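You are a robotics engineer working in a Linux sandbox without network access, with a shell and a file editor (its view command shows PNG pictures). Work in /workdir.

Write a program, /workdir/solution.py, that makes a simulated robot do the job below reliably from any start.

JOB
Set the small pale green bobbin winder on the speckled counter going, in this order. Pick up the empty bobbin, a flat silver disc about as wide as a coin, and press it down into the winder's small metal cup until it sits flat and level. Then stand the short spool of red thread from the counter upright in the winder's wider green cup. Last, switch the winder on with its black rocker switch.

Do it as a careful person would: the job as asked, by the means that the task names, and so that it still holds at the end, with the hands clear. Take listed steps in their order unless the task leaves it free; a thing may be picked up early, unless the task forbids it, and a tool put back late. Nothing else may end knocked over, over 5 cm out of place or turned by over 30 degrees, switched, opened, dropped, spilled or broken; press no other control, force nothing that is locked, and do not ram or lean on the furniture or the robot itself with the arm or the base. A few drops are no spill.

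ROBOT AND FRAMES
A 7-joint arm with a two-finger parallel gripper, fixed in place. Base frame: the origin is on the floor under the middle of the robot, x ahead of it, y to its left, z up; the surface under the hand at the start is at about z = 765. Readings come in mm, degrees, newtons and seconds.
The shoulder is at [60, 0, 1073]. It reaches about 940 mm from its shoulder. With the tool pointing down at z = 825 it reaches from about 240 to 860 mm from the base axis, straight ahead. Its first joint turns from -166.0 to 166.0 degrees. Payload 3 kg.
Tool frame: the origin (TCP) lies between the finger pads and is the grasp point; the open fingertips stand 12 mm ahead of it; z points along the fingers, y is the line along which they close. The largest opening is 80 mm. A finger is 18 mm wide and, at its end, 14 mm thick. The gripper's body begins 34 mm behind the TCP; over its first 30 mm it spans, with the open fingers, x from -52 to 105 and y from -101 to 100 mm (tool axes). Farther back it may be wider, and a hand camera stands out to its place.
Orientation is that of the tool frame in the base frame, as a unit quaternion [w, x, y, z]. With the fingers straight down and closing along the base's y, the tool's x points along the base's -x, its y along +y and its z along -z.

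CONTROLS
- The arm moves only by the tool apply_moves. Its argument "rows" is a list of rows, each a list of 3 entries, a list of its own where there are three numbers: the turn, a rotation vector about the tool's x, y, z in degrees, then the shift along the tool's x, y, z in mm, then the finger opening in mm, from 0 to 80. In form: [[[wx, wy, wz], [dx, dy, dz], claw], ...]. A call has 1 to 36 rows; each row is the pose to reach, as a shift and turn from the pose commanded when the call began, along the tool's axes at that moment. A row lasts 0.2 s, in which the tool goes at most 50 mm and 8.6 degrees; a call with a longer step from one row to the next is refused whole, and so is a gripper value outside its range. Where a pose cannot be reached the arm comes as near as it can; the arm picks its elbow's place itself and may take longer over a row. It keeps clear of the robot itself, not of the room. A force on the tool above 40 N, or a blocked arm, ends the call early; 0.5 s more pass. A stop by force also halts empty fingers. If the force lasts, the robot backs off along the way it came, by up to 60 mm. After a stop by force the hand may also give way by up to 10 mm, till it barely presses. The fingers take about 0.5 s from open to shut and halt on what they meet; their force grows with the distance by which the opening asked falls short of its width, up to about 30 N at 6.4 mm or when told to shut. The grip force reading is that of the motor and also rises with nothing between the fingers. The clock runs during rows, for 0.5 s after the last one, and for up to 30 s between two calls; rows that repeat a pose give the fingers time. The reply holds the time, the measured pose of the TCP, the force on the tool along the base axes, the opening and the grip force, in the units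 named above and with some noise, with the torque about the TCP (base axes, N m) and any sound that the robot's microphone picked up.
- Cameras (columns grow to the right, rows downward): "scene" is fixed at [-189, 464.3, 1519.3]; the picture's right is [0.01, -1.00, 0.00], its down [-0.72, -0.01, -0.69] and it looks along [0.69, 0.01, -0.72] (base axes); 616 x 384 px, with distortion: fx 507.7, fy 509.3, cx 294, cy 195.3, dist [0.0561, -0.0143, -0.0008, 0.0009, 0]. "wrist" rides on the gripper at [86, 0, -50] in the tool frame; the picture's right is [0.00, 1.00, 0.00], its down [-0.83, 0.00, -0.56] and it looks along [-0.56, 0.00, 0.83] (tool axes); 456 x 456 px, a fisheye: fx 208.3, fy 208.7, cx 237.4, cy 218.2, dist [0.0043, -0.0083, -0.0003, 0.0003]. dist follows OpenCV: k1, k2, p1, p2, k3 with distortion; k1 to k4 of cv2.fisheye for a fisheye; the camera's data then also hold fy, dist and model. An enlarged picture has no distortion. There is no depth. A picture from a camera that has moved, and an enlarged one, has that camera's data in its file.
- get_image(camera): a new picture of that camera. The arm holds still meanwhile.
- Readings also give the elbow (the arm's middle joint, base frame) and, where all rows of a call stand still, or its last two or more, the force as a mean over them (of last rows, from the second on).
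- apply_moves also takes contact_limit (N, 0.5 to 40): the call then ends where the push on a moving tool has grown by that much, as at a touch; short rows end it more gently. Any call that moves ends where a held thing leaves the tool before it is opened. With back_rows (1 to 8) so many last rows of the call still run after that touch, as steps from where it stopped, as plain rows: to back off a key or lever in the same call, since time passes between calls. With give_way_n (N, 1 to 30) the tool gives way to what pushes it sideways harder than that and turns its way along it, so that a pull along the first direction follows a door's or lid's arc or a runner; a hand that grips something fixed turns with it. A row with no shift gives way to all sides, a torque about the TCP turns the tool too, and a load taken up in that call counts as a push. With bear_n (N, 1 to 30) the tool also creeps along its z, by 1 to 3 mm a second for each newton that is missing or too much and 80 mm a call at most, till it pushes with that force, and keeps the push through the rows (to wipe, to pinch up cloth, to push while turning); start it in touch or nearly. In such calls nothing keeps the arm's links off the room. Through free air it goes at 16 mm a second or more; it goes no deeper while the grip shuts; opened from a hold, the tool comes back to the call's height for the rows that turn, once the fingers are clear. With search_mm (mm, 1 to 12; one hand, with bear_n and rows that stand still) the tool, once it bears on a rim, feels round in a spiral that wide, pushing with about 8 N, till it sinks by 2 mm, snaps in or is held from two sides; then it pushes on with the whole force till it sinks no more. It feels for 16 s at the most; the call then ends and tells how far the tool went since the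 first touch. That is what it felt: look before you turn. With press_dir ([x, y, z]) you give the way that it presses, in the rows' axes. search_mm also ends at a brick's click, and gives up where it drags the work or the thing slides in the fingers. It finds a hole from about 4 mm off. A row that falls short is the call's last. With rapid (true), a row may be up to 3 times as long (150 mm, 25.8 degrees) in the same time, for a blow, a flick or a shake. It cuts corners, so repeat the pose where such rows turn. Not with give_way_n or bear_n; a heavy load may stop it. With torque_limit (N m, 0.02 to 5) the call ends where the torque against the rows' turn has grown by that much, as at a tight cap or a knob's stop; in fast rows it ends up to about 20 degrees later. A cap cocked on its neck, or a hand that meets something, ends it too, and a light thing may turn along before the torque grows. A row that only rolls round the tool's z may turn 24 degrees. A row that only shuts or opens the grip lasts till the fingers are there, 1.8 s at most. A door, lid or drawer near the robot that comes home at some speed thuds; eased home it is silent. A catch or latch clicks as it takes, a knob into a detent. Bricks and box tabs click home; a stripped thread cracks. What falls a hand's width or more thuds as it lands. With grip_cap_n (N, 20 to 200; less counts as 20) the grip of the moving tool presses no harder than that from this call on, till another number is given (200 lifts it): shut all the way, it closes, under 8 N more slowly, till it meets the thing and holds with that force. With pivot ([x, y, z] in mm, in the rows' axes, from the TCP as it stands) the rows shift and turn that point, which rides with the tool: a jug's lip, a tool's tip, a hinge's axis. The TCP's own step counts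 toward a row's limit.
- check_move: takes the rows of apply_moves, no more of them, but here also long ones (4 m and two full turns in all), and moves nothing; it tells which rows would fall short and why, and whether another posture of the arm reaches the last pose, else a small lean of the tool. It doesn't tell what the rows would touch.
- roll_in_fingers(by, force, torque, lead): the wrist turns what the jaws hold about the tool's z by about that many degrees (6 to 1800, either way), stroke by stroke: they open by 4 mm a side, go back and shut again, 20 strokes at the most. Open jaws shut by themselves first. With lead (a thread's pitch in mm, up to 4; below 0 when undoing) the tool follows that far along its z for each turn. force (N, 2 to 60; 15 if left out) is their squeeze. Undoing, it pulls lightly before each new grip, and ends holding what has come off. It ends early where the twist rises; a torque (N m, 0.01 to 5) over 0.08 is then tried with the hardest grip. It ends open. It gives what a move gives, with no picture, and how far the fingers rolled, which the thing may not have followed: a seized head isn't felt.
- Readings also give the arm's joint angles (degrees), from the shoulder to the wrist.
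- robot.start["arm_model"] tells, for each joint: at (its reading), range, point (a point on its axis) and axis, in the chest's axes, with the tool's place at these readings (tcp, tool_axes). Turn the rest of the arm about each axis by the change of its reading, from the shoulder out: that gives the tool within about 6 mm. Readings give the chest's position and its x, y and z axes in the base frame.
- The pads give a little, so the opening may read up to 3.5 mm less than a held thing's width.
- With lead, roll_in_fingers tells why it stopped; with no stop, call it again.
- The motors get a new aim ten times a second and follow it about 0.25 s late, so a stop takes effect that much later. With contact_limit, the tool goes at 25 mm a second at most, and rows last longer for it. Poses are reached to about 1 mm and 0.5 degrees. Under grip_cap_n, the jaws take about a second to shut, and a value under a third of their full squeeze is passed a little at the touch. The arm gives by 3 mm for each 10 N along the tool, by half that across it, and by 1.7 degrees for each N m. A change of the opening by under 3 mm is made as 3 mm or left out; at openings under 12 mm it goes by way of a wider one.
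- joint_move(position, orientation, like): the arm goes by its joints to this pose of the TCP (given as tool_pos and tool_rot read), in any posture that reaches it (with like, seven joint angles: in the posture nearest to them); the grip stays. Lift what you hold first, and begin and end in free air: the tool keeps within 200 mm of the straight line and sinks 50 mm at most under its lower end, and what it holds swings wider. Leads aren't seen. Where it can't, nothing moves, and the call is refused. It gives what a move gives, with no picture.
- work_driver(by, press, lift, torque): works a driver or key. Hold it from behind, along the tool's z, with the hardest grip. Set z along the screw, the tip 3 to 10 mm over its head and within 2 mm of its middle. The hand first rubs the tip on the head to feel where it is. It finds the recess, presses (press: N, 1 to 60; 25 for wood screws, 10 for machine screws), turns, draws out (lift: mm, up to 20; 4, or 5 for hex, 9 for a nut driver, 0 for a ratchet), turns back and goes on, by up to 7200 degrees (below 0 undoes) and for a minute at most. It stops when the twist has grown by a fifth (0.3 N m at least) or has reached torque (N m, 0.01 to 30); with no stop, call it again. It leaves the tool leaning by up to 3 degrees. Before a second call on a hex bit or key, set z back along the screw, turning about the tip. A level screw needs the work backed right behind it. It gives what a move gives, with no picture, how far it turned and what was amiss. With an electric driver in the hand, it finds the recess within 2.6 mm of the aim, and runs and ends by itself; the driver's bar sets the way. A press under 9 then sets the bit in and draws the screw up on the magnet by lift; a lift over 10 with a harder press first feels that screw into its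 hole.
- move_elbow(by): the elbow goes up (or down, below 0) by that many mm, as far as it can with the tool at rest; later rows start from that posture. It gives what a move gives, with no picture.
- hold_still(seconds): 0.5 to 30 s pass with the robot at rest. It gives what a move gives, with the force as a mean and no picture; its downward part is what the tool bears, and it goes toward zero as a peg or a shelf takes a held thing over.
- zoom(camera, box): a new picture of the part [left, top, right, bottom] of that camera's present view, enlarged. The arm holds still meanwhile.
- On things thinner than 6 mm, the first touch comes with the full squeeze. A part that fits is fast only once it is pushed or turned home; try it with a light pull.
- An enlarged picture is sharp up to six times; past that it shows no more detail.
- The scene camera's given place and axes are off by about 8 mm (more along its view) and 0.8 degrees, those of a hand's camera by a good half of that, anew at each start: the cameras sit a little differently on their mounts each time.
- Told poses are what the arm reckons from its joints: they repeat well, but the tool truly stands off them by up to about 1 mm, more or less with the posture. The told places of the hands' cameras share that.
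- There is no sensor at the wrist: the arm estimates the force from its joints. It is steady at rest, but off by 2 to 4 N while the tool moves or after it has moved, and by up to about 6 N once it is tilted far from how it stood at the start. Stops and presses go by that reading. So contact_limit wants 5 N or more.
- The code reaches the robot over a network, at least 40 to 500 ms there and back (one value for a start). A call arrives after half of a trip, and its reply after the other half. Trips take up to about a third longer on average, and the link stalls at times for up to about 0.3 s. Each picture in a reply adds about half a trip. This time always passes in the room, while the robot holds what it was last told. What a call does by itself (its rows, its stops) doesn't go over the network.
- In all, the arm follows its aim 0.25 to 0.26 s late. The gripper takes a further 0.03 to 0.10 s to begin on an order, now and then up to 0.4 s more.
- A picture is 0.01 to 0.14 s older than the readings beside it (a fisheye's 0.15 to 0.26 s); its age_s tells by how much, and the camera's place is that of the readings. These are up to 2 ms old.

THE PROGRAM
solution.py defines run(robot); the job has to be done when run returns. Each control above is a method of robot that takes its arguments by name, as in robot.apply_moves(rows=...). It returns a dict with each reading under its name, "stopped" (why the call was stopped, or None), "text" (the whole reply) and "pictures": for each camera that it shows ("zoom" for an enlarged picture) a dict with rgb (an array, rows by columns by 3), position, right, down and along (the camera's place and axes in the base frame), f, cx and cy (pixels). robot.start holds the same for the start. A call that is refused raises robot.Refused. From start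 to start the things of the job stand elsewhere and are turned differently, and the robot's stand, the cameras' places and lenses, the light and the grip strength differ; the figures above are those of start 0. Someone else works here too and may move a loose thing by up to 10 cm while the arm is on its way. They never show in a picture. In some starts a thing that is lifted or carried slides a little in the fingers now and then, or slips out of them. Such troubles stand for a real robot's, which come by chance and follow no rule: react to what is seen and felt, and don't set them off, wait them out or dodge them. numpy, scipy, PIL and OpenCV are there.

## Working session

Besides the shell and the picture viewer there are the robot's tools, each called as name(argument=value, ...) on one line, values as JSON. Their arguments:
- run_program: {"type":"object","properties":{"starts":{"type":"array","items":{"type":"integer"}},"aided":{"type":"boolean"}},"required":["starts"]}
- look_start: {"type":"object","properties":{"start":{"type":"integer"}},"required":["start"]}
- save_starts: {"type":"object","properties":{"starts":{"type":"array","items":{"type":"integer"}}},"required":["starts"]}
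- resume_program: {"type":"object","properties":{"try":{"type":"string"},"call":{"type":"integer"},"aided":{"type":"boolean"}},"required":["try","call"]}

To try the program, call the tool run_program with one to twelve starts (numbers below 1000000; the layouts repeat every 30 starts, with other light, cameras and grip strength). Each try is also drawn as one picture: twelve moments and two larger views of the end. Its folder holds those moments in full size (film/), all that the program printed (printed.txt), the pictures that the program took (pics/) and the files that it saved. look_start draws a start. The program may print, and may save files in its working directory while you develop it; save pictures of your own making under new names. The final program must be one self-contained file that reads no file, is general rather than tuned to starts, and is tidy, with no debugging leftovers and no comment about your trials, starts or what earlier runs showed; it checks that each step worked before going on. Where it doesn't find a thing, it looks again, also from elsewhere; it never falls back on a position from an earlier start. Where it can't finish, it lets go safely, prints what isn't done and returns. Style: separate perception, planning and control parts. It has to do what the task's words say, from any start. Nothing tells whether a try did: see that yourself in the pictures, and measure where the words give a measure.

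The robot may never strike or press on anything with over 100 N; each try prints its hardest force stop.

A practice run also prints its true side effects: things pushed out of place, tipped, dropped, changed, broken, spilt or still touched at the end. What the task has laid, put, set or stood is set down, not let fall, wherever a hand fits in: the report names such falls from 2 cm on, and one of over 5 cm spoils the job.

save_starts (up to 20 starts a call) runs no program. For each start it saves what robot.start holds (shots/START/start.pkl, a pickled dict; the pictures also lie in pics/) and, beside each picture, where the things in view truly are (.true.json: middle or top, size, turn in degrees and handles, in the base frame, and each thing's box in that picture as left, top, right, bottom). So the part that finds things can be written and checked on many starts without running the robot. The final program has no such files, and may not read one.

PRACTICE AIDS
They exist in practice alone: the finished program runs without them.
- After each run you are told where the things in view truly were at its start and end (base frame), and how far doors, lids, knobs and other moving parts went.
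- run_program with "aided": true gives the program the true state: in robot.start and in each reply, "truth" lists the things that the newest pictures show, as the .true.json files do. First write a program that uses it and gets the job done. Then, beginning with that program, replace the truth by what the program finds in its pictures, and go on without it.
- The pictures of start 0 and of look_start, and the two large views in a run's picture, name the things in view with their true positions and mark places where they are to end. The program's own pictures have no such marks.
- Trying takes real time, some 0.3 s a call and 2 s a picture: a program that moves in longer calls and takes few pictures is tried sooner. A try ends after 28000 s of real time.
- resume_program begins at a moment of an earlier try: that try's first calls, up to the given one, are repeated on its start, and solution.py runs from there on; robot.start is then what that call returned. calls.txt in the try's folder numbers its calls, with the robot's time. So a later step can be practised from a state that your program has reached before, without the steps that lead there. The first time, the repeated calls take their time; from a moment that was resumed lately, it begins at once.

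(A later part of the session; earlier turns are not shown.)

```bash
cd /workdir && cat src/p0_head.py src/p1_geometry.py src/p1b_things.py src/p2a_view.py
```

```text
"""Load the bobbin winder and switch it on: bobbin into the metal cup, red spool into the green cup, rocker to "I".

Parts: geometry, perception (pictures -> places), planning (places -> hand poses and routes),
control (poses -> robot calls) and the job itself.  Lengths are in mm, angles in degrees.
"""
import heapq
import itertools
from dataclasses import dataclass, replace
from functools import cached_property

import cv2
import numpy as np
from scipy.optimize import least_squares, minimize
from scipy.spatial.transform import Rotation

UP = np.array([0.0, 0.0, 1.0])
COUNTER_Z = 765.0
FINGERTIP = 12.0


# ======================================================================================================
# Geometry
# ======================================================================================================

def unit(v):
    return v / np.linalg.norm(v, axis=-1, keepdims=True)


def wrap(angle):
    return (angle + 180.0) % 360.0 - 180.0


def heading(v):
    return float(np.degrees(np.arctan2(v[1], v[0])))


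def level(yaw):
    """The horizontal unit vector with that heading."""
    return np.array([np.cos(np.radians(yaw)), np.sin(np.radians(yaw)), 0.0])


def turn(rotvec):
    return cv2.Rodrigues(np.radians(np.asarray(rotvec, float)))[0]


def at_height(p, z):
    return np.array([p[0], p[1], z], float)


def apart(p, q):
    """Horizontal distance."""
    return float(np.hypot(p[0] - q[0], p[1] - q[1]))


class Frame:
    """An upright frame whose origin lies on the counter."""

    def __init__(self, origin, yaw=0.0):
        self.origin, self.yaw, self.axes = at_height(origin, COUNTER_Z), yaw, turn(UP * yaw)

    def to_base(self, local):
        return self.origin + np.asarray(local, float) @ self.axes.T

    def to_local(self, points):
        return (points - self.origin) @ self.axes


@dataclass(frozen=True, eq=False)
class Pose:
    """A hand pose with the fingers closing horizontally.

    yaw is the heading of the tool's x (the camera's side), not wrapped, so that it follows the last joint.
    pitch leans the fingers from straight down; above zero it lifts the camera's side.
    """
    p: np.ndarray
    yaw: float
    pitch: float = 0.0

    @property
    def axes(self):
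        x = level(self.yaw)
        return np.column_stack([x, np.cross(-UP, x), -UP]) @ turn([0.0, self.pitch, 0.0])

    def shifted(self, by):
        return replace(self, p=self.p + by)

    def towards(self, other, part):
        return Pose(self.p + part * (other.p - self.p), self.yaw + part * (other.yaw - self.yaw),
                    self.pitch + part * (other.pitch - self.pitch))

    def steps_to(self, other, shift, angle):
        """Poses from here (left out) to the other pose, at most that shift and angle apart."""
        swing = np.hypot(other.yaw - self.yaw, other.pitch - self.pitch)
        count = max(1, int(np.ceil(max(np.linalg.norm(other.p - self.p) / shift, swing / angle))))
        return [self.towards(other, k / count) for k in range(1, count + 1)]


def steps_through(poses, shift, angle):
    return [step for a, b in zip(poses, poses[1:]) for step in a.steps_to(b, shift, angle)]


def circles(centres, axes, rings, count):
    """Points on rings, given as (height along the axis, radius), round each centre: (..., ring, point, 3)."""
    across = unit(np.cross(axes, (0.81, 0.53, -0.25)))
    angles = np.linspace(0, 2 * np.pi, count, endpoint=False)
    local = np.array([np.column_stack([r * np.cos(angles), r * np.sin(angles), np.full(count, z)]) for z, r in rings])
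    frames = np.stack([across, np.cross(axes, across), axes], axis=-2)
    return centres[..., None, None, :] + local @ frames[..., None, :, :]


def lattice(*ticks):
    """All combinations of the ticks, one in each row."""
    return np.stack(np.meshgrid(*ticks, indexing="ij"), axis=-1).reshape(-1, len(ticks)).astype(float)


def around(reach, step):
    count = int(round(reach / step))
    return np.arange(-count, count + 1) * step


# ======================================================================================================
# The things of the job
# ======================================================================================================

@dataclass(frozen=True, eq=False)
class Cup:
    """A holder on the winder, in the winder's frame (x to its right, y to its back, z from the counter)."""
    x: float
    y: float
    floor: float
    rim: float
    inner: float
    outer: float

    def at(self, z):
        return np.array([self.x, self.y, z])


@dataclass(frozen=True, eq=False)
class Kind:
    """A round thing: its size, the cup it belongs in, and how much of its foot the fingertips leave free."""
    name: str
    radius: float
    height: float
    cup: Cup = None
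    free_foot: float = 0.0

    @property
    def opening(self):
        """How wide the fingers open to let it go."""
        return 2 * self.radius + 14.0

    @property
    def diagonal(self):
        return float(np.hypot(2 * self.radius, self.height))

    @property
    def safe_lean(self):
        """From this lean it still settles on its foot when it is let go."""
        return float(np.degrees(np.arctan2(2 * self.radius, self.height))) - 10.0


@dataclass(frozen=True, eq=False)
class Thing:
    """A round thing somewhere; its axis runs from its foot to its top."""
    kind: Kind
    centre: np.ndarray
    axis: np.ndarray

    @property
    def foot(self):
        return self.centre - self.axis * self.kind.height / 2

    @property
    def tilt(self):
        return float(np.degrees(np.arccos(np.clip(self.axis[2], -1, 1))))

    @property
    def askew(self):
        """For a thing in the tool's frame: whether the fingers close on it otherwise than straight across."""
        return abs(self.axis[1]) > 0.26

    @property
    def lowest(self):
        return float(self.surface()[:, 2].min())

    def lean(self, yaw):
        """How far its foot is swung toward that heading, in the sense of a hand's pitch."""
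        return float(np.degrees(np.arctan2(-self.axis @ level(yaw), self.axis[2])))

    def surface(self):
        half, radius = self.kind.height / 2, self.kind.radius
        return circles(self.centre, self.axis, [(z, radius) for z in (-half, 0, half)], 12).reshape(-1, 3)

    def seen_from(self, pose):
        return replace(self, centre=(self.centre - pose.p) @ pose.axes, axis=self.axis @ pose.axes)

    def carried_by(self, pose):
        return replace(self, centre=pose.p + pose.axes @ self.centre, axis=pose.axes @ self.axis)


METAL_CUP = Cup(38.0, 5.0, floor=46.0, rim=50.0, inner=12.5, outer=14.0)
GREEN_CUP = Cup(-35.0, 10.0, floor=43.0, rim=58.0, inner=16.0, outer=19.0)
BOBBIN = Kind("bobbin", 10.3, 11.7, METAL_CUP, free_foot=5.2)
SPOOL = Kind("red spool", 14.0, 42.0, GREEN_CUP, free_foot=16.6)
TEAL_SPOOL = Kind("teal spool", 14.0, 42.0)
WINDER_HALF, WINDER_TOP = np.array([65.0, 45.0]), 43.0
ROCKER_ON_END, LAMP = np.array([0.0, -33.0, 52.0]), np.array([40.0, -45.0, 24.0])


# ======================================================================================================
# Perception: cameras
# ======================================================================================================

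class View:
    """One picture with its camera's geometry.

    mount corrects the camera's given place: three shifts and three turns in its own axes. cast is its tint of grey.
    """

    def __init__(self, picture, mount=(0.0,) * 6, cast=(0.0, 0.0)):
        axes = Rotation.from_matrix(np.column_stack([picture[k] for k in ("right", "down", "along")])).as_matrix()
        self.rgb, self.cast = picture["rgb"], cast
        self.eye, self.axes = picture["position"] + axes @ mount[:3], axes @ turn(mount[3:])
        self.focal = np.array([picture["f"], picture.get("fy", picture["f"])])
        self.middle = np.array([picture["cx"], picture["cy"]])
        self.size = np.array(self.rgb.shape[1::-1])
        self.fisheye = picture.get("model") == "fisheye"
        self.lens = np.asarray(picture.get("dist", (0.0, 0.0)))[:4 if self.fisheye else 2]

    def stretch(self, radius):
        return np.polyval([*self.lens[::-1], 1.0], radius ** 2)

    def project(self, points):
        local = (points - self.eye) @ self.axes
        off = np.hypot(local[..., 0], local[..., 1]) + 1e-9
        radius = np.arctan2(off, local[..., 2])
        if not self.fisheye:
            radius = np.tan(np.minimum(radius, 1.05))
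        return local[..., :2] * (radius * self.stretch(radius) / off)[..., None] * self.focal + self.middle

    def rays(self, pixels):
        flat = (np.asarray(pixels, float) - self.middle) / self.focal
        radius = seen = np.linalg.norm(flat, axis=-1, keepdims=True) + 1e-9
        for _ in range(4):
            radius = seen / self.stretch(radius)
        angle = radius if self.fisheye else np.arctan(radius)
        return np.concatenate([flat * np.sin(angle) / seen, np.cos(angle)], axis=-1) @ self.axes.T

    def on_level(self, pixels, z):
        rays = self.rays(pixels)
        return self.eye + rays * ((z - self.eye[2]) / np.minimum(rays[..., 2:], -1e-3))

    def scale(self, point):
        """Pixels for each mm at that point."""
        return self.focal[0] / np.linalg.norm(point - self.eye)

    def shows(self, points, border=0.0):
        pixels = self.project(points)
        inside = np.all((pixels >= border) & (pixels <= self.size - 1 - border), axis=-1)
        return inside & (np.linalg.norm(pixels - self.middle, axis=-1) < 222 - border) if self.fisheye else inside

    def sample(self, image, points):
        """The values of an image that matches this picture, where the points appear."""
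        pixels = self.project(points).astype(np.float32)
        rows = pixels.reshape(-1, pixels.shape[-2], 2)
        values = np.concatenate([cv2.remap(image, rows[k:k + 30000], None, cv2.INTER_LINEAR)
                                 for k in range(0, len(rows), 30000)])
        return values.reshape(pixels.shape[:-1] + image.shape[2:])

    @cached_property
    def tint(self):
        """Red and blue against green on a log scale, with the camera's cast taken out."""
        logs = np.log(cv2.GaussianBlur(self.rgb.astype(np.float32), (0, 0), 0.7) + 4.0)
        return logs[..., ::2] - logs[..., 1:2] - np.float32(self.cast)

    def grey(self):
        """The tint of the picture's grey and white things."""
        brightest = self.rgb.max(axis=2)
        return np.median(self.tint[(brightest > 60) & (brightest < 245) & (abs(self.tint).max(axis=2) < 0.25)], axis=0)

    def likeness(self, colour):
        """From 0 to 1, how much each pixel has the colour, given as (tint, tolerance of the hue)."""
        tint, tolerance = np.float32(colour[0]), colour[1]
        along, across = self.tint @ tint / (tint @ tint), self.tint @ (tint[::-1] * (1, -1)) / (tint @ tint)
        pure = np.clip(3.0 - 2.0 * abs(across) / (tolerance * np.maximum(along, 0.3)), 0, 1)
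        return (np.clip((along - 0.3) / 0.3, 0, 1) * pure * (self.rgb.max(axis=2) > 22)).astype(np.float32)

    def blobs(self, colour, z):
        """Patches of the colour as (middle, area in mm2), as if they lay level at that height; the largest first."""
        count, _, stats, middles = cv2.connectedComponentsWithStats(np.uint8(self.likeness(colour) > 0.5))
        found = []
        for pixels, middle in zip(stats[1:, cv2.CC_STAT_AREA], middles[1:]):
            if pixels >= 4 and self.rays(middle)[2] < -0.25:
                point, right, down = self.on_level(middle + np.array([(0, 0), (1, 0), (0, 1)]), z)
                found.append((point, pixels * abs(np.cross(right - point, down - point)[2])))
        return sorted(found, key=lambda blob: -blob[1])
```

```bash
cd /workdir && cat src/p2b_find.py
```

```text
# ======================================================================================================
# Perception: things
# ======================================================================================================

PALE_GREEN, RED, TEAL = ((-0.10, -0.22), 0.4), ((0.62, -0.05), 0.3), ((-0.55, 0.02), 0.15)
PINK, ORANGE = ((0.44, 0.14), 0.2), ((0.45, -0.42), 0.3)


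def climb(score, start, steps):
    """The parameters near the start with the highest score, and that score."""
    start, steps = np.asarray(start, float), np.asarray(steps, float)
    result = minimize(lambda x: -score(start + x * steps), np.zeros(len(start)), method="Nelder-Mead",
                      options={"initial_simplex": np.eye(len(start) + 1, len(start), -1), "xatol": 0.02, "fatol": 1e-3})
    return start + result.x * steps, -float(result.fun)


def find_winder(view):
    """The winder's frame and a score (a good one is over 1.3), by its green outline, its rocker and its metal cup."""
    green = cv2.GaussianBlur(view.likeness(PALE_GREEN), (0, 0), 1.0)
    sides = np.linspace(-0.8, 0.8, 5)
    edge = np.vstack([lattice(sides, (-1, 1)), lattice((-1, 1), sides)])
    outlines = [np.column_stack([edge * (WINDER_HALF + grow), np.full(20, z)]) for grow in (-7, 5) for z in (12, 38)]
    marks = [lattice((-4, 4), np.linspace(-34, -16, 5), (52,)), circles(METAL_CUP.at(49), UP, [(0, 9)], 10)[0]]
    model = np.vstack(outlines + marks)

    def score(places):
        cos, sin = np.cos(np.radians(places[:, 2:])), np.sin(np.radians(places[:, 2:]))
        x, y, z = model.T
        points = np.stack([places[:, :1] + cos * x - sin * y, places[:, 1:2] + sin * x + cos * y,
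                           COUNTER_Z + z + 0 * cos], axis=-1)
        seen = view.sample(green, points).reshape(-1, 5, 20)
        inside, outside = seen[:, :2].min(axis=1).mean(axis=1), seen[:, 2:4].min(axis=1).mean(axis=1)
        return (inside - outside) * (2.0 - seen[:, 4].mean(axis=1))

    best = (None, 0.0)
    for middle, _ in [blob for blob in view.blobs(PALE_GREEN, COUNTER_Z + 32) if 3000 < blob[1] < 45000][:4]:
        places = lattice(middle[0] + around(28, 4), middle[1] + around(28, 4), heading(middle) - 90 + around(78, 6))
        place, value = climb(lambda place: score(place[None])[0], places[score(places).argmax()], (3, 3, 4))
        best = max(best, (Frame(place, place[2]), value), key=lambda found: found[1])
    return best


class Edges:
    """Scores how well circles in space lie on the sharp edges of a picture, whatever their contrast."""

    def __init__(self, view, blur=1.4):
        logs = np.log(view.rgb.astype(np.float32) + 12.0)
        crisp = cv2.GaussianBlur(logs, (0, 0), blur) - cv2.GaussianBlur(logs, (0, 0), 2 * blur)
        gx, gy = cv2.Sobel(crisp, -1, 1, 0), cv2.Sobel(crisp, -1, 0, 1)
        xx, yy, xy = (gx * gx).sum(axis=2), (gy * gy).sum(axis=2), (gx * gy).sum(axis=2)
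        floor = 4.0 * np.median((xx + yy)[view.rgb.max(axis=2) > 15]) + 1e-6
        self.view, self.field = view, np.dstack([yy - xx, -2 * xy]) / (xx + yy + floor)[..., None]

    def fit(self, centres, axes, rings, count=40):
        """For each centre and axis, the sum over the rings of the share that runs along an edge.

        The first ring is the rim of a solid disc: what it hides of lower rings doesn't count.
        """
        scores, eye, (top, radius) = [], self.view.eye, rings[0]
        lower = np.array([z < top for z, _ in rings])
        for k in range(0, len(centres), 4000):
            centre, axis = centres[k:k + 4000], axes if axes.ndim == 1 else axes[k:k + 4000]
            points = circles(centre, axis, rings, count)
            pixels = self.view.project(points).astype(np.float32)
            tx, ty = np.moveaxis(np.roll(pixels, 1, axis=2) - np.roll(pixels, -1, axis=2), -1, 0)
            field = cv2.remap(self.field, pixels.reshape(len(pixels), -1, 2), None, cv2.INTER_LINEAR)
            field = field.reshape(pixels.shape)
            along = (field[..., 0] * (tx * tx - ty * ty) + field[..., 1] * 2 * tx * ty) / (tx * tx + ty * ty + 1e-9)
            disc, normal = (centre + top * axis - eye)[:, None, None], axis[..., None, None, :]
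            rays = points[:, lower] - eye
            crossing = rays * (disc * normal).sum(axis=3, keepdims=True) / (rays * normal).sum(axis=3, keepdims=True)
            along[:, lower] *= np.linalg.norm(crossing - disc, axis=3) > radius + 0.5
            scores.append(along.mean(axis=2).sum(axis=1))
        return np.concatenate(scores)


def find_level(view, rings, near, reach):
    """The place at the height of near, within reach of it, where level rings fit best, and its score."""
    step = max(1.5 / view.scale(near), reach / 40)
    places = near + lattice(around(reach, step), around(reach, step), (0,))
    rough = places[Edges(view, max(1.4, 0.9 * step * view.scale(near))).fit(places, UP, rings).argmax()]
    edges = Edges(view)
    places = rough + lattice(around(step, step / 4), around(step, step / 4), (0,))
    rough = places[edges.fit(places, UP, rings).argmax()]
    place, score = climb(lambda xy: edges.fit(at_height(xy, near[2])[None], UP, rings, 80)[0], rough[:2], (0.3, 0.3))
    return at_height(place, near[2]), score


def patch_shift(patch, window):
    """How far from the middle of a square window the patch lies in it, to a part of a pixel; or None."""
    likeness = cv2.matchTemplate(window, patch, cv2.TM_CCOEFF_NORMED)
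    peak, reach = np.array(np.unravel_index(likeness.argmax(), likeness.shape)), len(likeness) // 2
    if not (likeness.max() > 0.8 and 0 < peak.min() and peak.max() < 2 * reach):
        return None
    top = likeness[peak[0] - 1:peak[0] + 2, peak[1] - 1:peak[1] + 2]
    twist = (top[2, 2] + top[0, 0] - top[0, 2] - top[2, 0]) / 4
    bend = [[top[0, 1] + top[2, 1] - 2 * top[1, 1], twist], [twist, top[1, 0] + top[1, 2] - 2 * top[1, 1]]]
    return peak - reach - np.linalg.solve(bend, [(top[2, 1] - top[0, 1]) / 2, (top[1, 2] - top[1, 0]) / 2])


def calibrate(pictures, bench):
    """The correction of the hand camera's mount that makes the counter's speckles agree between the pictures."""
    xs, ys, half = np.arange(-170.0, 190.0), np.arange(-410.0, 150.0), 16
    grid = bench.to_base(lattice(xs, ys, (0,))).reshape(len(xs), len(ys), 3)
    beside_winder = (abs(xs)[:, None] > 80) | (abs(ys) > 70)

    def speckles(view):
        logs = np.log(view.sample(view.rgb, grid).mean(axis=2, dtype=np.float32) + 5.0)
        usable = view.shows(grid, 15) & (view.project(grid)[..., 1] < view.middle[1] + 47) & beside_winder
        usable &= unit(view.eye - grid)[..., 2] > 0.6
        return (cv2.GaussianBlur(logs, (0, 0), 1.2) - cv2.GaussianBlur(logs, (0, 0), 5),
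                cv2.erode(np.uint8(usable), np.ones((2 * half + 3,) * 2), borderValue=0))

    def matches(views, reach):
        maps, wide, found = [speckles(view) for view in views], half + reach, []
        spots = lattice(range(wide, len(xs) - wide, 22), range(wide, len(ys) - wide, 22)).astype(int)
        for a, b in itertools.combinations(range(len(views)), 2):
            for i, j in spots[(maps[a][1] & maps[b][1])[tuple(spots.T)] > 0]:
                shift = patch_shift(maps[a][0][i - half:i + half + 1, j - half:j + half + 1],
                                    maps[b][0][i - wide:i + wide + 1, j - wide:j + wide + 1])
                if shift is not None:
                    found.append((a, *views[a].project(grid[i, j]),
                                  b, *views[b].project(grid[i, j] + bench.axes[:, :2] @ shift)))
        return np.reshape(found, (-1, 2, 3))

    def mismatch(mount, pairs):
        points = np.zeros(pairs.shape)
        for k, picture in enumerate(pictures):
            mine = pairs[..., 0] == k
            points[mine] = View(picture, mount).on_level(pairs[mine, 1:], COUNTER_Z)
        return np.r_[(points[:, 0, :2] - points[:, 1, :2]).ravel(), 0.01 * mount]

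    mount = np.zeros(6)
    for reach in (22, 3):
        pairs = matches([View(picture, mount) for picture in pictures], reach)
        result = least_squares(mismatch, mount, loss="soft_l1", f_scale=0.3, args=(pairs,))
        mount = result.x
    return mount if len(pairs) >= 30 and np.median(abs(result.fun)) < 0.6 else None
```

```bash
cd /workdir && cat src/p2c_spool.py src/p2d_eyes.py
```

```text
class Thread:
    """Scores how well a spool in space explains the coloured thread and label that a picture shows near a place."""
    THREAD, FLANGE, LABEL, HOLE = 12.4, 4.4, 6.75, 2.8

    def __init__(self, view, near, colour=RED):
        window = np.zeros(view.rgb.shape[:2], np.float32)
        cv2.circle(window, tuple(int(x) for x in view.project(near)), int(48 * view.scale(near)), 1.0, -1)
        self.view, self.seen = view, view.likeness(colour) * window
        self.total = float(self.seen.sum())

    def middle(self, z):
        """Where the coloured patch is, if it lies at that height."""
        moments = cv2.moments(self.seen)
        return self.view.on_level(np.array([moments["m10"], moments["m01"]]) / (moments["m00"] + 1e-9), z)

    def overlap(self, centre, axis):
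        half, inner = SPOOL.height / 2, SPOOL.height / 2 - self.FLANGE
        ahead = (self.view.eye - centre) @ axis
        end = np.sign(ahead)
        rings = [(-inner, self.THREAD), (inner, self.THREAD), (end * inner, SPOOL.radius - 0.3),
                 (end * half, SPOOL.radius - 0.3), (half, self.LABEL), (half, self.HOLE)]
        pixels = np.int32(16 * self.view.project(circles(centre, axis, rings, 24)).clip(-2000, 2000))
        layers = [(pixels[:2], 1, True), (pixels[2:4], 0, abs(ahead) > inner),
                  (pixels[4], 1, ahead > half), (pixels[5], 0, ahead > half)]
        drawn = np.zeros(self.seen.shape, np.uint8)
        for outline, value, visible in layers:
            if visible:
                cv2.fillConvexPoly(drawn, cv2.convexHull(outline.reshape(-1, 2)), value, shift=4)
        area = cv2.countNonZero(drawn)
        both = cv2.mean(self.seen, drawn)[0] * area
        return both / (area + self.total - both + 1e-6)

    def standing(self, axis=UP):
        """The best fit of a spool that stands on the counter."""
        z = COUNTER_Z + SPOOL.height / 2
        starts = self.middle(z)[:2] + lattice(around(20, 4), around(20, 4))
        return self.best(lambda x: (at_height(x, z), axis), starts, (2, 2))

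    def best(self, place, starts, steps):
        """Fits the parameters that place() turns into a centre and an axis. Returns these and the overlap."""
        def score(x):
            return 10 * self.overlap(*place(x))
        starts = sorted(starts, key=lambda x: -score(np.array(x, float)))[:6]
        x, _ = max((climb(score, start, steps) for start in starts), key=lambda found: found[1])
        x, value = climb(score, x, np.array(steps) / 2)
        return (*place(x), value / 10)


def resting_spool(view, near, former_axis):
    """The red spool near the place, in whatever way it rests, or None.

    Only the label tells its ends apart. Where no end shows, it is taken to point as it formerly did.
    """
    thread, z, headings = Thread(view, near), COUNTER_Z + SPOOL.radius - 0.4, range(0, 360, 30)
    if thread.total < 8:
        return None
    fits = [thread.standing(UP), thread.standing(-UP)]
    if max(fit[2] for fit in fits) < 0.86:
        starts = [(*thread.middle(z)[:2], h) for h in headings]
        fits.append(thread.best(lambda x: (at_height(x, z), level(x[2])), starts, (2, 2, 8)))
    if max(fit[2] for fit in fits) < 0.86:
        ray, side = unit(thread.middle(z) - view.eye), view.axes[:, 0]

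        def anywhere(x):
            return (thread.middle(COUNTER_Z + x[2]) + side * x[0] + np.cross(ray, side) * x[1],
                    turn(level(x[3] + 90) * x[4]) @ UP)
        starts = lattice((0,), (-6, 0, 6), (20, 45, 70), headings, (5, 45, 90, 135, 175))
        centre, axis, overlap = thread.best(anywhere, starts, (2, 2, 6, 12, 12))
        # Thread pales at a grazing view, which looks like a slight lean; but on the counter a spool can't rest so.
        if abs(axis[2]) > 0.92 and abs(centre[2] - COUNTER_Z - SPOOL.height / 2) < 11:
            centre, axis, _ = fits[0 if axis[2] > 0 else 1]
        fits.append((centre, axis, overlap - 0.04))
    centre, axis, overlap = max(fits, key=lambda fit: fit[2])
    if axis @ former_axis < 0 and thread.overlap(centre, -axis) > thread.overlap(centre, axis) - 0.006:
        axis = -axis
    return Thing(SPOOL, centre, axis) if overlap > 0.66 and 5 < centre[2] - COUNTER_Z < 100 else None


def spool_in_cup(view, top):
    """The spool standing with its top near that place, told by its top flange and label; or None."""
    place, score = find_level(view, ((0, SPOOL.radius - 0.25), (0, Thread.LABEL), (0, Thread.HOLE)), top, 6)
    return Thing(SPOOL, place - UP * SPOOL.height / 2, UP) if score > 1.7 else None


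FLANGES = ((5.6, 10.15), (-5.0, 10.15))


def is_silver(view, centre, axis=UP):
    """Whether the face of a bobbin there is free of the colours of a spool's label and of the winder."""
    face = circles(centre, axis, [(5.6, radius) for radius in (2, 4, 6, 8)], 12)
    return (np.mean(abs(view.sample(view.tint, face)[..., 0]) > 0.36) < 0.15
            and view.sample(view.likeness(PALE_GREEN), face).mean() < 0.6)


def peaks(centres, scores, least):
    """Up to five (score, centre) that reach that score and lie a bobbin's width apart."""
    found, scores = [], scores.copy()
    while len(found) < 5 and scores.max(initial=0.0) > least:
        found.append((scores.max(), centres[scores.argmax()]))
        scores[np.linalg.norm(centres - found[-1][1], axis=1) < 22] = 0.0
    return found


def round_spots(view, centres):
    """Those of the centres that look most like a bobbin lying flat, as (score, centre)."""
    spots = peaks(centres, Edges(view).fit(centres, UP, FLANGES, 28), 0.55)
    return [spot for spot in spots if is_silver(view, spot[1])]


def sharp_spots(view, centres):
    """Those of the centres with a small, colourless cluster of edges sharper than the counter's, as (score, centre)."""
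    logs = np.log(view.rgb.mean(axis=2, dtype=np.float32) + 12.0)
    crisp = abs(cv2.GaussianBlur(logs, (0, 0), 1.0) - cv2.GaussianBlur(logs, (0, 0), 1.8))
    sharp = np.clip(crisp / (3.0 * np.median(crisp) + 1e-4) - 1.0, 0, 1) - 3 * (abs(view.tint[..., 0]) > 0.36)
    sharp = cv2.GaussianBlur(np.float32(sharp), (0, 0), 1.5 * view.scale(centres[0]))
    rings = view.sample(sharp, circles(centres, unit(view.eye - centres), [(0, r) for r in (2, 5, 8, 17, 21)], 12))
    return peaks(centres, rings[:, :3].mean(axis=(1, 2)) - 1.5 * abs(rings[:, 3:]).mean(axis=(1, 2)), 0.2)


def sharp_rim(view, centre):
    """The share of a bobbin's upper rim there that is a sharp edge with a smooth face inside it."""
    (top, radius), offsets = FLANGES[0], np.arange(-3.0, 1.01, 0.2)
    logs = cv2.GaussianBlur(np.log(view.rgb.astype(np.float32) + 12.0), (0, 0), 1.0)
    polar = view.sample(logs, circles(centre, UP, [(top, radius + offset) for offset in offsets], 240))
    polar = polar.reshape(len(offsets), -1, 5, 3).mean(axis=2)
    steps, at = np.linalg.norm(polar[2:] - polar[:-2], axis=2), offsets[1:-1]
    return np.mean(steps[abs(at) < 0.5].max(axis=0) > 1.5 * steps[at < -0.9].max(axis=0))


def tumbled_bobbin(view, ground, reach):
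    """The best fit of a bobbin that leans or stands on its edge with a face toward the camera, and its score."""
    def place(x):
        tilt, yaw = np.radians(x[..., 2]), np.radians(x[..., 3])
        axis = np.stack([np.sin(tilt) * np.cos(yaw), np.sin(tilt) * np.sin(yaw), np.cos(tilt)], axis=-1)
        rise = BOBBIN.radius * abs(np.sin(tilt)) + BOBBIN.height / 2 * abs(np.cos(tilt))
        return ground + np.stack([x[..., 0], x[..., 1], rise], axis=-1), axis

    def averted(x):
        centre, axis = place(x)
        return np.maximum(0.25 - (unit(view.eye - centre) * axis).sum(axis=-1), 0.0)

    ticks, edges = around(reach, 1.5), Edges(view)
    tries = np.vstack([lattice(ticks, ticks, (tilt,), range(0, 360, step))
                       for tilt, step in ((22, 45), (45, 24), (68, 15), (90, 6))])
    tries = tries[averted(tries) == 0]
    rough = Edges(view, max(1.4, view.scale(ground))).fit(*place(tries), FLANGES, 28)
    fits = [climb(lambda x: edges.fit(*place(x[None]), FLANGES, 80)[0] - 5 * averted(x), start, (0.5, 0.5, 4, 4))
            for start in tries[np.argsort(-rough)[:6]]]
    x, score = max(fits, key=lambda fit: fit[1])
    return Thing(BOBBIN, *place(x)), score


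def resting_bobbin(view, ground, reach):
    """The bobbin within reach of a place on what bears it, or None. One that doesn't lie flat needs a near view."""
    centre, score = find_level(view, FLANGES, ground + UP * BOBBIN.height / 2, reach)
    flat = score > 0.55 and score + sharp_rim(view, centre) > 1.4 and is_silver(view, centre)
    if not (flat and score > 0.9) and np.linalg.norm(view.eye - ground) < 200:
        bobbin, fit = tumbled_bobbin(view, ground, reach)
        better = not flat or (bobbin.tilt > 45 and fit > score + 0.25)
        if fit > 0.95 and better and is_silver(view, bobbin.centre, bobbin.axis):
            return bobbin
    return Thing(BOBBIN, centre, UP) if flat else None


def bobbin_in_cup(view, floor):
    """The bobbin in the cup with that floor, from a close and slanting view, which tells its tilt; or None."""
    def place(x):
        axis = unit(np.concatenate([np.tan(np.radians(x[..., 2:])), np.ones_like(x[..., :1])], axis=-1))
        rise = BOBBIN.radius * np.hypot(axis[..., 0], axis[..., 1]) + BOBBIN.height / 2 * axis[..., 2]
        return floor + np.stack([x[..., 0], x[..., 1], rise], axis=-1), axis

    tries, edges = lattice(around(5, 0.7), around(5, 0.7), around(15, 5), around(15, 5)), Edges(view, 2.0)
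    rough = Edges(view, 4.0).fit(*place(tries), FLANGES[:1])
    fits = [climb(lambda x: 5 * edges.fit(*place(x[None]), FLANGES[:1], 80)[0], start, (0.3, 0.3, 2, 2))
            for start in tries[np.argsort(-rough)[:5]]]
    x, score = max(fits, key=lambda fit: fit[1])
    return Thing(BOBBIN, *place(x)) if score > 2.0 else None


def held_thing(view, pose, expected):
    """A thing between the fingers, which may have slid and swung from where it is expected; None if it isn't seen."""
    ray, side = unit(expected.centre - view.eye), pose.axes[:, 1]
    frame, across = np.array([np.cross(ray, side), side, ray]), unit(np.cross(side, expected.axis))

    def place(x):
        swing = np.radians(x[..., 3:])
        return expected.centre + x[..., :3] @ frame, np.cross(across, side) * np.cos(swing) + across * np.sin(swing)

    if expected.kind is SPOOL:
        thread = Thread(view, expected.centre)
        centre, axis, score = thread.best(place, [np.zeros(4)], (1, 1, 1, 2))
        if score < 0.88:
            starts = lattice(around(21, 3), (0,), (-6, 4, 14), around(60, 10))
            centre, axis, score = max((centre, axis, score), thread.best(place, starts, (2, 1, 3, 6)),
                                      key=lambda fit: fit[2])
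        return Thing(SPOOL, centre, axis) if score > 0.7 else None

    def doubt(x):
        return 0.025 * abs(x[..., 2]) + 0.003 * abs(x[..., 3])

    tries, edges = lattice(around(9, 0.6), around(1.2, 0.6), around(6, 3), around(56, 4)), Edges(view, 2.0)
    rough = Edges(view, 4.0).fit(*place(tries), FLANGES) - doubt(tries)
    rims = [(z, BOBBIN.radius - 0.04) for z, _ in FLANGES]
    fits = [climb(lambda x: edges.fit(*place(x[None]), rims, 80)[0] - doubt(x), start, (0.3, 0.3, 1.5, 2))
            for start in (np.zeros(4), *tries[np.argsort(-rough)[:4]])]
    x, score = max(fits, key=lambda fit: fit[1])
    # Its size tells its distance only to about 3 mm; within that, it is taken to have slid straight down.
    sunk = x[0] * ray[2] / frame[0, 2] * np.clip(abs(x[0]) - 0.5, 0, 1) * (x[0] * frame[0, 2] < 0)
    x[2] -= np.clip(x[2] - sunk, -3.0, 3.0)
    return Thing(BOBBIN, *place(x)) if score > 0.62 else None


def find_green_cup(view, near, reach):
    """The middle of the green cup's rim, by its two edges; or None."""
    centre, score = find_level(view, ((0, GREEN_CUP.inner), (0, GREEN_CUP.outer)), near, reach)
    return centre if score > 0.84 else None


def find_metal_cup(view, near, reach):
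    """The middle of the metal cup's rim, or None. It may be as bright as the body, so it is told by its hue."""
    warmth = cv2.GaussianBlur(view.tint @ np.float32((1.0, 0.5)), (0, 0), 0.3 * view.scale(near))
    rings = [(0, METAL_CUP.outer - 0.7), (0, METAL_CUP.outer + 0.7)]

    def contrast(places):
        seen = view.sample(warmth, circles(places, UP, rings, 60))
        return 10 * np.tanh((seen[:, 0] - seen[:, 1]) / 0.2).mean(axis=1)

    places = near + lattice(around(reach, 0.5), around(reach, 0.5), (0,))
    rough = places[contrast(places).argmax()]
    place, score = climb(lambda xy: contrast(at_height(xy, near[2])[None])[0], rough[:2], (0.3, 0.3))
    return at_height(place, near[2]) if score > 3.5 else None


def find_cup(view, winder, cup, reach):
    return (find_metal_cup if cup is METAL_CUP else find_green_cup)(view, winder.to_base(cup.at(cup.rim)), reach)


def find_landmark(view, colour, z, areas, near):
    """Of the patches with that colour and a fitting area at that height, the one nearest to a place; or None."""
    places = [place for place, area in view.blobs(colour, COUNTER_Z + z) if areas[0] < area < areas[1]]
    nearest = min(places, key=lambda place: apart(place, near), default=None)
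    return nearest if places and apart(nearest, near) < 380 else None


def lamp_is_lit(view, winder):
    grey = view.rgb.min(axis=2).astype(np.float32)
    patch = view.sample(grey, winder.to_base(LAMP + lattice(around(9, 0.5), (0,), around(7, 0.5))))
    return np.percentile(patch, 96) > 1.3 * np.median(patch)


class Eyes:
    """Takes pictures and finds the things in them."""

    def __init__(self, robot, arm):
        self.robot, self.arm, self.mount, self.hints = robot, arm, np.zeros(6), []
        self.first, self.first_tool = robot.start["pictures"], arm.measured
        self.casts = {camera: View(picture).grey() for camera, picture in self.first.items()}

    def view(self, picture, camera="wrist"):
        return View(picture, self.mount if camera == "wrist" else np.zeros(6), self.casts[camera])

    def picture(self, camera="wrist"):
        return self.robot.get_image(camera=camera)["pictures"][camera]

    def look(self, camera="wrist"):
        return self.view(self.picture(camera), camera)

    def lens(self, camera):
        """The camera's geometry as it stands now."""
        picture = dict(self.first[camera])
        if camera == "wrist":
            (p0, axes0), (p, axes) = self.first_tool, self.arm.measured
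            picture.update({key: axes @ axes0.T @ picture[key] for key in ("right", "down", "along")})
            picture["position"] = p + axes @ axes0.T @ (picture["position"] - p0)
        return self.view(picture, camera)

    def close_up(self, point, radius, camera="wrist"):
        """An enlarged view of the space within that radius of the point, or None if the camera doesn't see it."""
        lens = self.lens(camera)
        if not lens.shows(point, 6):
            return None
        half = np.clip(radius * lens.scale(point), lens.size[1] / 14, lens.size[1] / 3) * lens.size / lens.size[1]
        middle = np.clip(lens.project(point), half, lens.size - half)
        box = [int(round(x)) for x in (*(middle - half), *(middle + half))]
        return self.view(self.robot.zoom(camera=camera, box=box)["pictures"]["zoom"], camera)

    def rough_winder(self, camera):
        """The winder's frame to a few cm, or None."""
        winder, score = find_winder(self.look(camera))
        view = self.close_up(winder.to_base((0, 0, 30)), 125, camera) if score > 0.5 else None
        if view is not None:
            winder, score = max((winder, score), find_winder(view), key=lambda found: found[1])
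        return winder if score > 1.0 else None

    def exact_winder(self):
        """The winder's frame from its two cups, or None."""
        rough, score = find_winder(self.look())
        view = self.close_up(rough.to_base((0, 0, 50)), 78) if score > 0.9 else None
        if view is None:
            return None
        metal, green = (find_cup(view, rough, cup, 10) for cup in (METAL_CUP, GREEN_CUP))
        span = METAL_CUP.at(0) - GREEN_CUP.at(0)
        if metal is None or green is None or abs(apart(metal, green) - np.linalg.norm(span)) > 2.0:
            return None
        yaw = heading(metal - green) - heading(span)
        return Frame((metal + green - turn(UP * yaw) @ (METAL_CUP.at(0) + GREEN_CUP.at(0))) / 2, yaw)

    def cup(self, winder, cup):
        view = self.close_up(winder.to_base(cup.at(cup.rim)), 34)
        return view and find_cup(view, winder, cup, 6)

    def standing_spools(self, view, world):
        """The spools that a wide view shows standing on the counter."""
        for kind, colour in ((SPOOL, RED), (TEAL_SPOOL, TEAL)):
            fits = [Thread(view, place, colour).standing() for place in self.spool_candidates(view, world, colour)]
            centre, axis, overlap = max(fits, key=lambda fit: fit[2], default=(None, None, 0.0))
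            if overlap > 0.55:
                yield Thing(kind, centre, axis)

    @staticmethod
    def spool_candidates(view, world, colour=RED):
        places = []
        for place, area in view.blobs(colour, COUNTER_Z + 25):
            if 40 < area < 3500 and world.in_work_area(place) and all(apart(place, other) > 45 for other in places):
                places.append(place)
        return places[:4]

    def inspect(self, kind, near, world, reach=9):
        """A close look for the thing at a place."""
        view = self.close_up(near, 48 if kind is SPOOL else 23 + reach)
        if view is None:
            return None
        if kind is BOBBIN:
            bobbin = resting_bobbin(view, at_height(near, world.support(near)), reach)
            return bobbin if bobbin and world.sight_gap(bobbin.centre, view.eye) > -4 else None
        top = world.winder.to_base(kind.cup.at(kind.cup.floor + kind.height))
        former_axis = world.things[kind].axis if kind in world.things else UP
        spool = (apart(near, top) < 25 and spool_in_cup(view, top)) or resting_spool(view, near, former_axis)
        if spool and apart(spool.centre, near) > 15:
            view = self.close_up(spool.centre, 48)
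            spool = view and resting_spool(view, spool.centre, former_axis)
        return spool

    def tiles(self, world, middle, reach):
        """Enlarged views that cover that reach round a place, each with the centres that a bobbin could have in it.

        The metal cup is left out: from the side, the light on its empty floor looks like a bobbin.
        """
        count = int(np.ceil(reach / max(0.32 * (self.lens("wrist").eye[2] - COUNTER_Z), 65.0)))
        ticks, half = (np.arange(count) * 2 + 1 - count) * reach / count, reach / count + 4
        for offset in lattice(ticks, ticks, (0,)):
            centres = middle + (offset + lattice(around(half, 1.1), around(half, 1.1), (0,))) @ world.winder.axes.T
            centres[:, 2] = world.support(centres) + BOBBIN.height / 2
            centres = centres[world.in_work_area(centres) & ~world.at_cup(METAL_CUP, centres)]
            view = self.close_up(centres.mean(axis=0), half + 22) if len(centres) > 500 else None
            shown = centres[view.shows(centres, 5 * view.scale(centres[0]))] if view else []
            if len(shown):
                yield view, shown

    def scan(self, kind, world, middle, reach):
        """Looks for the thing within reach of a place. Notes what might be a tumbled bobbin, for a nearer look."""
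        if kind is SPOOL:
            places = [place for place in self.spool_candidates(self.look(), world)
                      if apart(place, middle) < reach * 1.5]
        else:
            spots = []
            for view, centres in self.tiles(world, middle, reach):
                spots += [spot for spot in round_spots(view, centres) if world.sight_gap(spot[1], view.eye) > -4]
                self.hints += [spot for spot in sharp_spots(view, centres[::3])
                               if world.sight_gap(spot[1], view.eye) > 5 and world.in_work_area(spot[1], 35)]
            places = [place for _, place in sorted(spots, key=lambda spot: -spot[0])[:4]]
        return next(filter(None, (self.inspect(kind, place, world) for place in places)), None)

    def take_hints(self):
        """The places that scans have noted; first those on which most views agree."""
        hints, self.hints = self.hints, []
        scores = np.array([sum(score for score, other in hints if apart(place, other) < 12) for _, place in hints])
        return [place for _, place in peaks(np.array([place for _, place in hints]), scores, 0.3)]

    def load(self, expected):
        """The load as it now sits in the fingers, in the tool's frame, or None."""
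        pose = self.arm.measured_pose
        thing = expected.carried_by(pose)
        view = self.close_up(thing.centre, expected.kind.height / 2 + 22)
        thing = view and held_thing(view, pose, thing)
        return thing and thing.seen_from(pose)

    def bobbin_is_level(self, winder):
        """Whether the bobbin between the opened fingers lies flat in its cup, rather than with one edge on the rim."""
        floor = winder.to_base(METAL_CUP.at(METAL_CUP.floor))
        view = self.close_up(floor + UP * BOBBIN.height / 2, 24)
        bobbin = view and bobbin_in_cup(view, floor)
        return bobbin is not None and bobbin.tilt < 6.8

    def lamp(self, winder):
        view = self.close_up(winder.to_base(LAMP), 40)
        return view is not None and lamp_is_lit(view, winder)
```

```bash
cd /workdir && cat src/p3_planning.py
```

```text
# ======================================================================================================
# Planning
# ======================================================================================================

class Solid:
    """An upright box in a frame, widened all round by a radius."""

    def __init__(self, frame, xs, ys, zs, radius=0.0):
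        self.frame, self.radius = frame, radius
        self.low, self.high = np.array([xs, ys, zs], float).T

    def beside_and_height(self, points):
        local = self.frame.to_local(points)
        x, y = (np.maximum(self.low[k] - local[..., k], local[..., k] - self.high[k]) for k in (0, 1))
        beside = np.hypot(np.maximum(x, 0), np.maximum(y, 0)) + np.minimum(np.maximum(x, y), 0)
        return beside - self.radius, local[..., 2]

    def distance(self, points):
        beside, z = self.beside_and_height(points)
        over = np.maximum(self.low[2] - z, z - self.high[2])
        return np.hypot(np.maximum(beside, 0), np.maximum(over, 0)) + np.minimum(np.maximum(beside, over), 0)

    def lift_to_clear(self, points, reach):
        """How far each point has to rise to be out of that reach of the solid."""
        beside, z = self.beside_and_height(points)
        over = np.sqrt(np.maximum(reach ** 2 - np.maximum(beside, 0) ** 2, 0))
        return np.where((beside < reach) & (z > self.low[2] - over), np.maximum(self.high[2] + over - z, 0), 0)


class World:
    """What has been seen so far: the winder's frame, the appliances beside it and the loose things."""
    TALLEST = 320.0
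    MAST = Solid(Frame((-165.0, 185.0)), (0, 0), (0, 0), (0, 900), 25)

    def __init__(self, winder):
        self.winder, self.things, self.appliances = winder, {}, None

    def note(self, kind, thing):
        """Keeps where a thing is; with None, forgets it."""
        self.things.pop(kind, None)
        if thing is not None:
            self.things[kind] = thing

    def place_appliances(self, handwheel, button):
        """The sewing machine is known by its handwheel, the laminator by its button; both stand along the counter."""
        self.appliances = []
        if handwheel is not None:
            at = Frame(handwheel, self.winder.yaw)
            self.appliances += [
                Solid(at, (-412, -7), (-116, 140), (0, 74)), Solid(at, (-412, -14), (-66, 65), (0, 285)),
                Solid(at, (-14, 13), (-39, 39), (182, 258)), Solid(at, (-104, -50), (-89, -65), (123, 177)),
                Solid(at, (-122, -122), (10, 10), (0, 328), 25)]
        if button is not None:
            at = Frame(button, self.winder.yaw)
            self.appliances += [Solid(at, (-22, 298), (-69, 51), (0, 97)), Solid(at, (13, 263), (-269, 251), (0, 34))]

    def solids(self, *without):
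        """Everything to keep off. Until the appliances are placed, so is all space in which they might stand.

        The mast of the robot's stand counts only from then on, since the arm may begin right beside it.
        """
        at, wide = self.winder, (-2000, 2000)
        groups = {
            "counter": [Solid(at, wide, wide, (-500, self.TALLEST if self.appliances is None else 0))],
            "wall": [Solid(at, wide, (185, 900), (0, 900)), Solid(at, (270, 2000), (80, 900), (360, 900))],
            "appliances": [] if self.appliances is None else [*self.appliances, self.MAST],
            "winder": [Solid(at, (-57, 57), (-37, 37), (0, WINDER_TOP), 8), Solid(at, (-7, 7), (-37, -13), (0, 54)),
                       Solid(at, (0, 0), (30, 30), (0, 58), 3),
                       *(Solid(at, (cup.x,) * 2, (cup.y,) * 2, (0, cup.rim), cup.outer)
                         for cup in (METAL_CUP, GREEN_CUP))],
            "cord": [Solid(at, (0, 0), (45, 90), (0, 24), 5),
                     Solid(Frame(at.to_base((2, 90, 0)), at.yaw + 68), (0, 110), (0, 0), (0, 18), 5)]}
        for kind, thing in self.things.items():
            along, top = kind.height / 2 * np.hypot(*thing.axis[:2]), thing.surface()[:, 2].max() - COUNTER_Z
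            frame = Frame(thing.centre, heading(thing.axis))
            groups[kind] = [Solid(frame, (-along, along), (0, 0), (0, top), kind.radius)]
        return [solid for name, group in groups.items() if name not in without for solid in group]

    def at_cup(self, cup, points, reach=22.0):
        return np.linalg.norm(self.winder.to_local(points)[..., :2] - (cup.x, cup.y), axis=-1) < reach

    def support(self, points):
        """The height at which a small thing comes to rest under each point."""
        on_winder = np.all(abs(self.winder.to_local(points)[..., :2]) < WINDER_HALF, axis=-1)
        return COUNTER_Z + np.select([self.at_cup(METAL_CUP, points, 3.5), self.at_cup(METAL_CUP, points), on_winder],
                                     [METAL_CUP.floor, (METAL_CUP.floor + METAL_CUP.rim) / 2, WINDER_TOP], 0.0)

    def in_work_area(self, points, from_front=0.0):
        x, y = np.moveaxis(self.winder.to_local(points)[..., :2], -1, 0)
        free = (abs(x) < 400) & (from_front - 440 < y) & (y < 130)
        for solid in self.appliances or []:
            if solid.low[2] == 0:
                free &= solid.beside_and_height(points)[0] > 0
        return free

    def sight_gap(self, point, eye):
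        """How wide the line of sight to a point passes of all that could hide a bobbin; below zero, it is blocked."""
        line = np.linspace(point, eye, 80)
        return min(solid.distance(line).min() for solid in self.solids(BOBBIN, "counter", "wall", "cord"))

    def seats(self, thing):
        """Whether there is a thing and it stands in its cup."""
        if thing is None:
            return False
        kind, cup = thing.kind, thing.kind.cup
        off = self.winder.to_local(thing.foot) - cup.at(cup.floor)
        return thing.tilt < 8 and np.hypot(*off[:2]) < cup.inner - kind.radius + 1.3 and abs(off[2]) < 3.5


def box_balls(xs, ys, zs, spacing=15.0):
    """Points (balls of no radius) all over the surface of a box."""
    ticks = [np.linspace(a, b, int(np.ceil(abs(b - a) / spacing)) + 1) for a, b in (xs, ys, zs)]
    grid = np.array(list(itertools.product(*ticks)))
    outer = np.any([np.isin(grid[:, k], (t[0], t[-1])) for k, t in enumerate(ticks)], axis=0)
    return np.column_stack([grid[outer], np.zeros(outer.sum())])


HAND_BALLS = np.vstack([
    box_balls((-22, 22), (-101, 101), (-34, -60)), box_balls((-32, 32), (-102, 102), (-62, -104), 22),
    box_balls((-53, -32), (-22, 22), (-48, -96)), box_balls((74, 107), (-15, 15), (-42, -80)),
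    [[x, 0, z, 9] for x, z in ((35, -100), (50, -92), (65, -82))],
    [[0, y, -128, 28] for y in (-45, -70)], [[0, y, -115, 12] for y in (55, 75, 92)],
    [[0, 0, z, 48] for z in (-130, -160, -190, -220, -245)]])


def finger_balls(opening):
    """The fingers, and the space between them through which they close."""
    half = opening / 2
    fingers = [box_balls(xs, (side * half, side * (half + thick)), zs, 9)
               for side in (-1, 1) for xs, thick, zs in (((-9, 9), 14, (-6, 12)), ((-11, 11), 26, (-34, -14)))]
    return np.vstack([*fingers, box_balls((-9, 9), (-half, half), (0, 0), 9)])


def tip_drop(pitch):
    """How far the lowest edge of the fingertips hangs under the TCP."""
    return FINGERTIP * np.cos(np.radians(pitch)) + 9.0 * abs(np.sin(np.radians(pitch)))


def riding(balls, poses):
    """Where balls that ride on the tool are at each pose."""
    return np.array([pose.p + balls[:, :3] @ pose.axes.T for pose in poses])


def gap(balls, poses, solids):
    """For each pose, the least distance from the balls on the tool to the solids."""
    points = riding(balls, poses)
    return np.min([(solid.distance(points) - balls[:, 3]).min(axis=1) for solid in solids], axis=0)


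class ArmModel:
    """Predicts the arm's posture along a route, assuming that the joints move as little as they can."""
    FOREARM = np.array([  # across the wrist, along the forearm, radius
        (0, 0, 56), (45, 0, 54), (80, 0, 54), (90, -50, 42), (85, -95, 42), (70, -140, 44), (35, -185, 54),
        (0, -225, 58), (0, -290, 58)], float)
    LEAST_ELBOW_BEND = 48.0

    def __init__(self, start):
        model, chest = start["arm_model"], np.array(start["chest position"])
        self.at, self.limits = np.array(model["at"]), np.array(model["range"])
        self.points, self.joint_axes = np.array(model["point"]) + chest, unit(np.array(model["axis"]))
        self.tcp, self.tool_axes = np.array(model["tcp"]) + chest, np.array(model["tool_axes"]).T
        self.shoulder = self.points[1]
        self.limits[3, 0] = self.LEAST_ELBOW_BEND

    def forward(self, joints):
        rotation, shift, points, axes = np.eye(3), np.zeros(3), [], []
        for point, axis, angle in zip(self.points, self.joint_axes, joints - self.at):
            points.append(rotation @ point + shift)
            axes.append(rotation @ axis)
            step = turn(axis * angle)
            shift, rotation = shift + rotation @ (point - step @ point), rotation @ step
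        return rotation @ self.tcp + shift, rotation @ self.tool_axes, np.array(points), np.array(axes)

    @staticmethod
    def jacobian(tcp, points, axes):
        return np.vstack([np.cross(axes, tcp - points).T / 1000, axes.T])

    def swung(self, joints, pose, third):
        """The posture for the same pose with the elbow swung round until the third joint has that angle."""
        for _ in range(60):
            tcp, _, points, axes = self.forward(joints)
            idle = np.linalg.svd(self.jacobian(tcp, points, axes))[2][-1]
            step = np.clip((third - joints[2]) / (idle[2] + 1e-9), -4.0, 4.0)
            joints = self.follow(joints + idle * step, [pose])[0]
        return joints

    def follow(self, joints, poses):
        """Returns the last joints, the forearm's balls all along, and the least room to a joint's limit."""
        balls, room = [], np.inf
        for pose in poses:
            target = pose.axes
            for _ in range(2):
                tcp, tool, points, axes = self.forward(joints)
                jacobian = self.jacobian(tcp, points, axes)
                error = np.r_[(pose.p - tcp) / 1000, cv2.Rodrigues(target @ tool.T)[0].ravel()]
                step = jacobian.T @ np.linalg.solve(jacobian @ jacobian.T + 1e-4 * np.eye(6), error)
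                joints = joints + np.degrees(step)
            centres = points[5] + self.FOREARM[:, :2] @ axes[[5, 4]]
            balls.append(np.column_stack([centres, self.FOREARM[:, 2]]))
            slack = np.minimum(joints - self.limits[:, 0], self.limits[:, 1] - joints).min()
            room = min(room, slack if np.linalg.norm(error[:3]) < 0.01 else -90.0)
        return joints, np.array(balls), room
```

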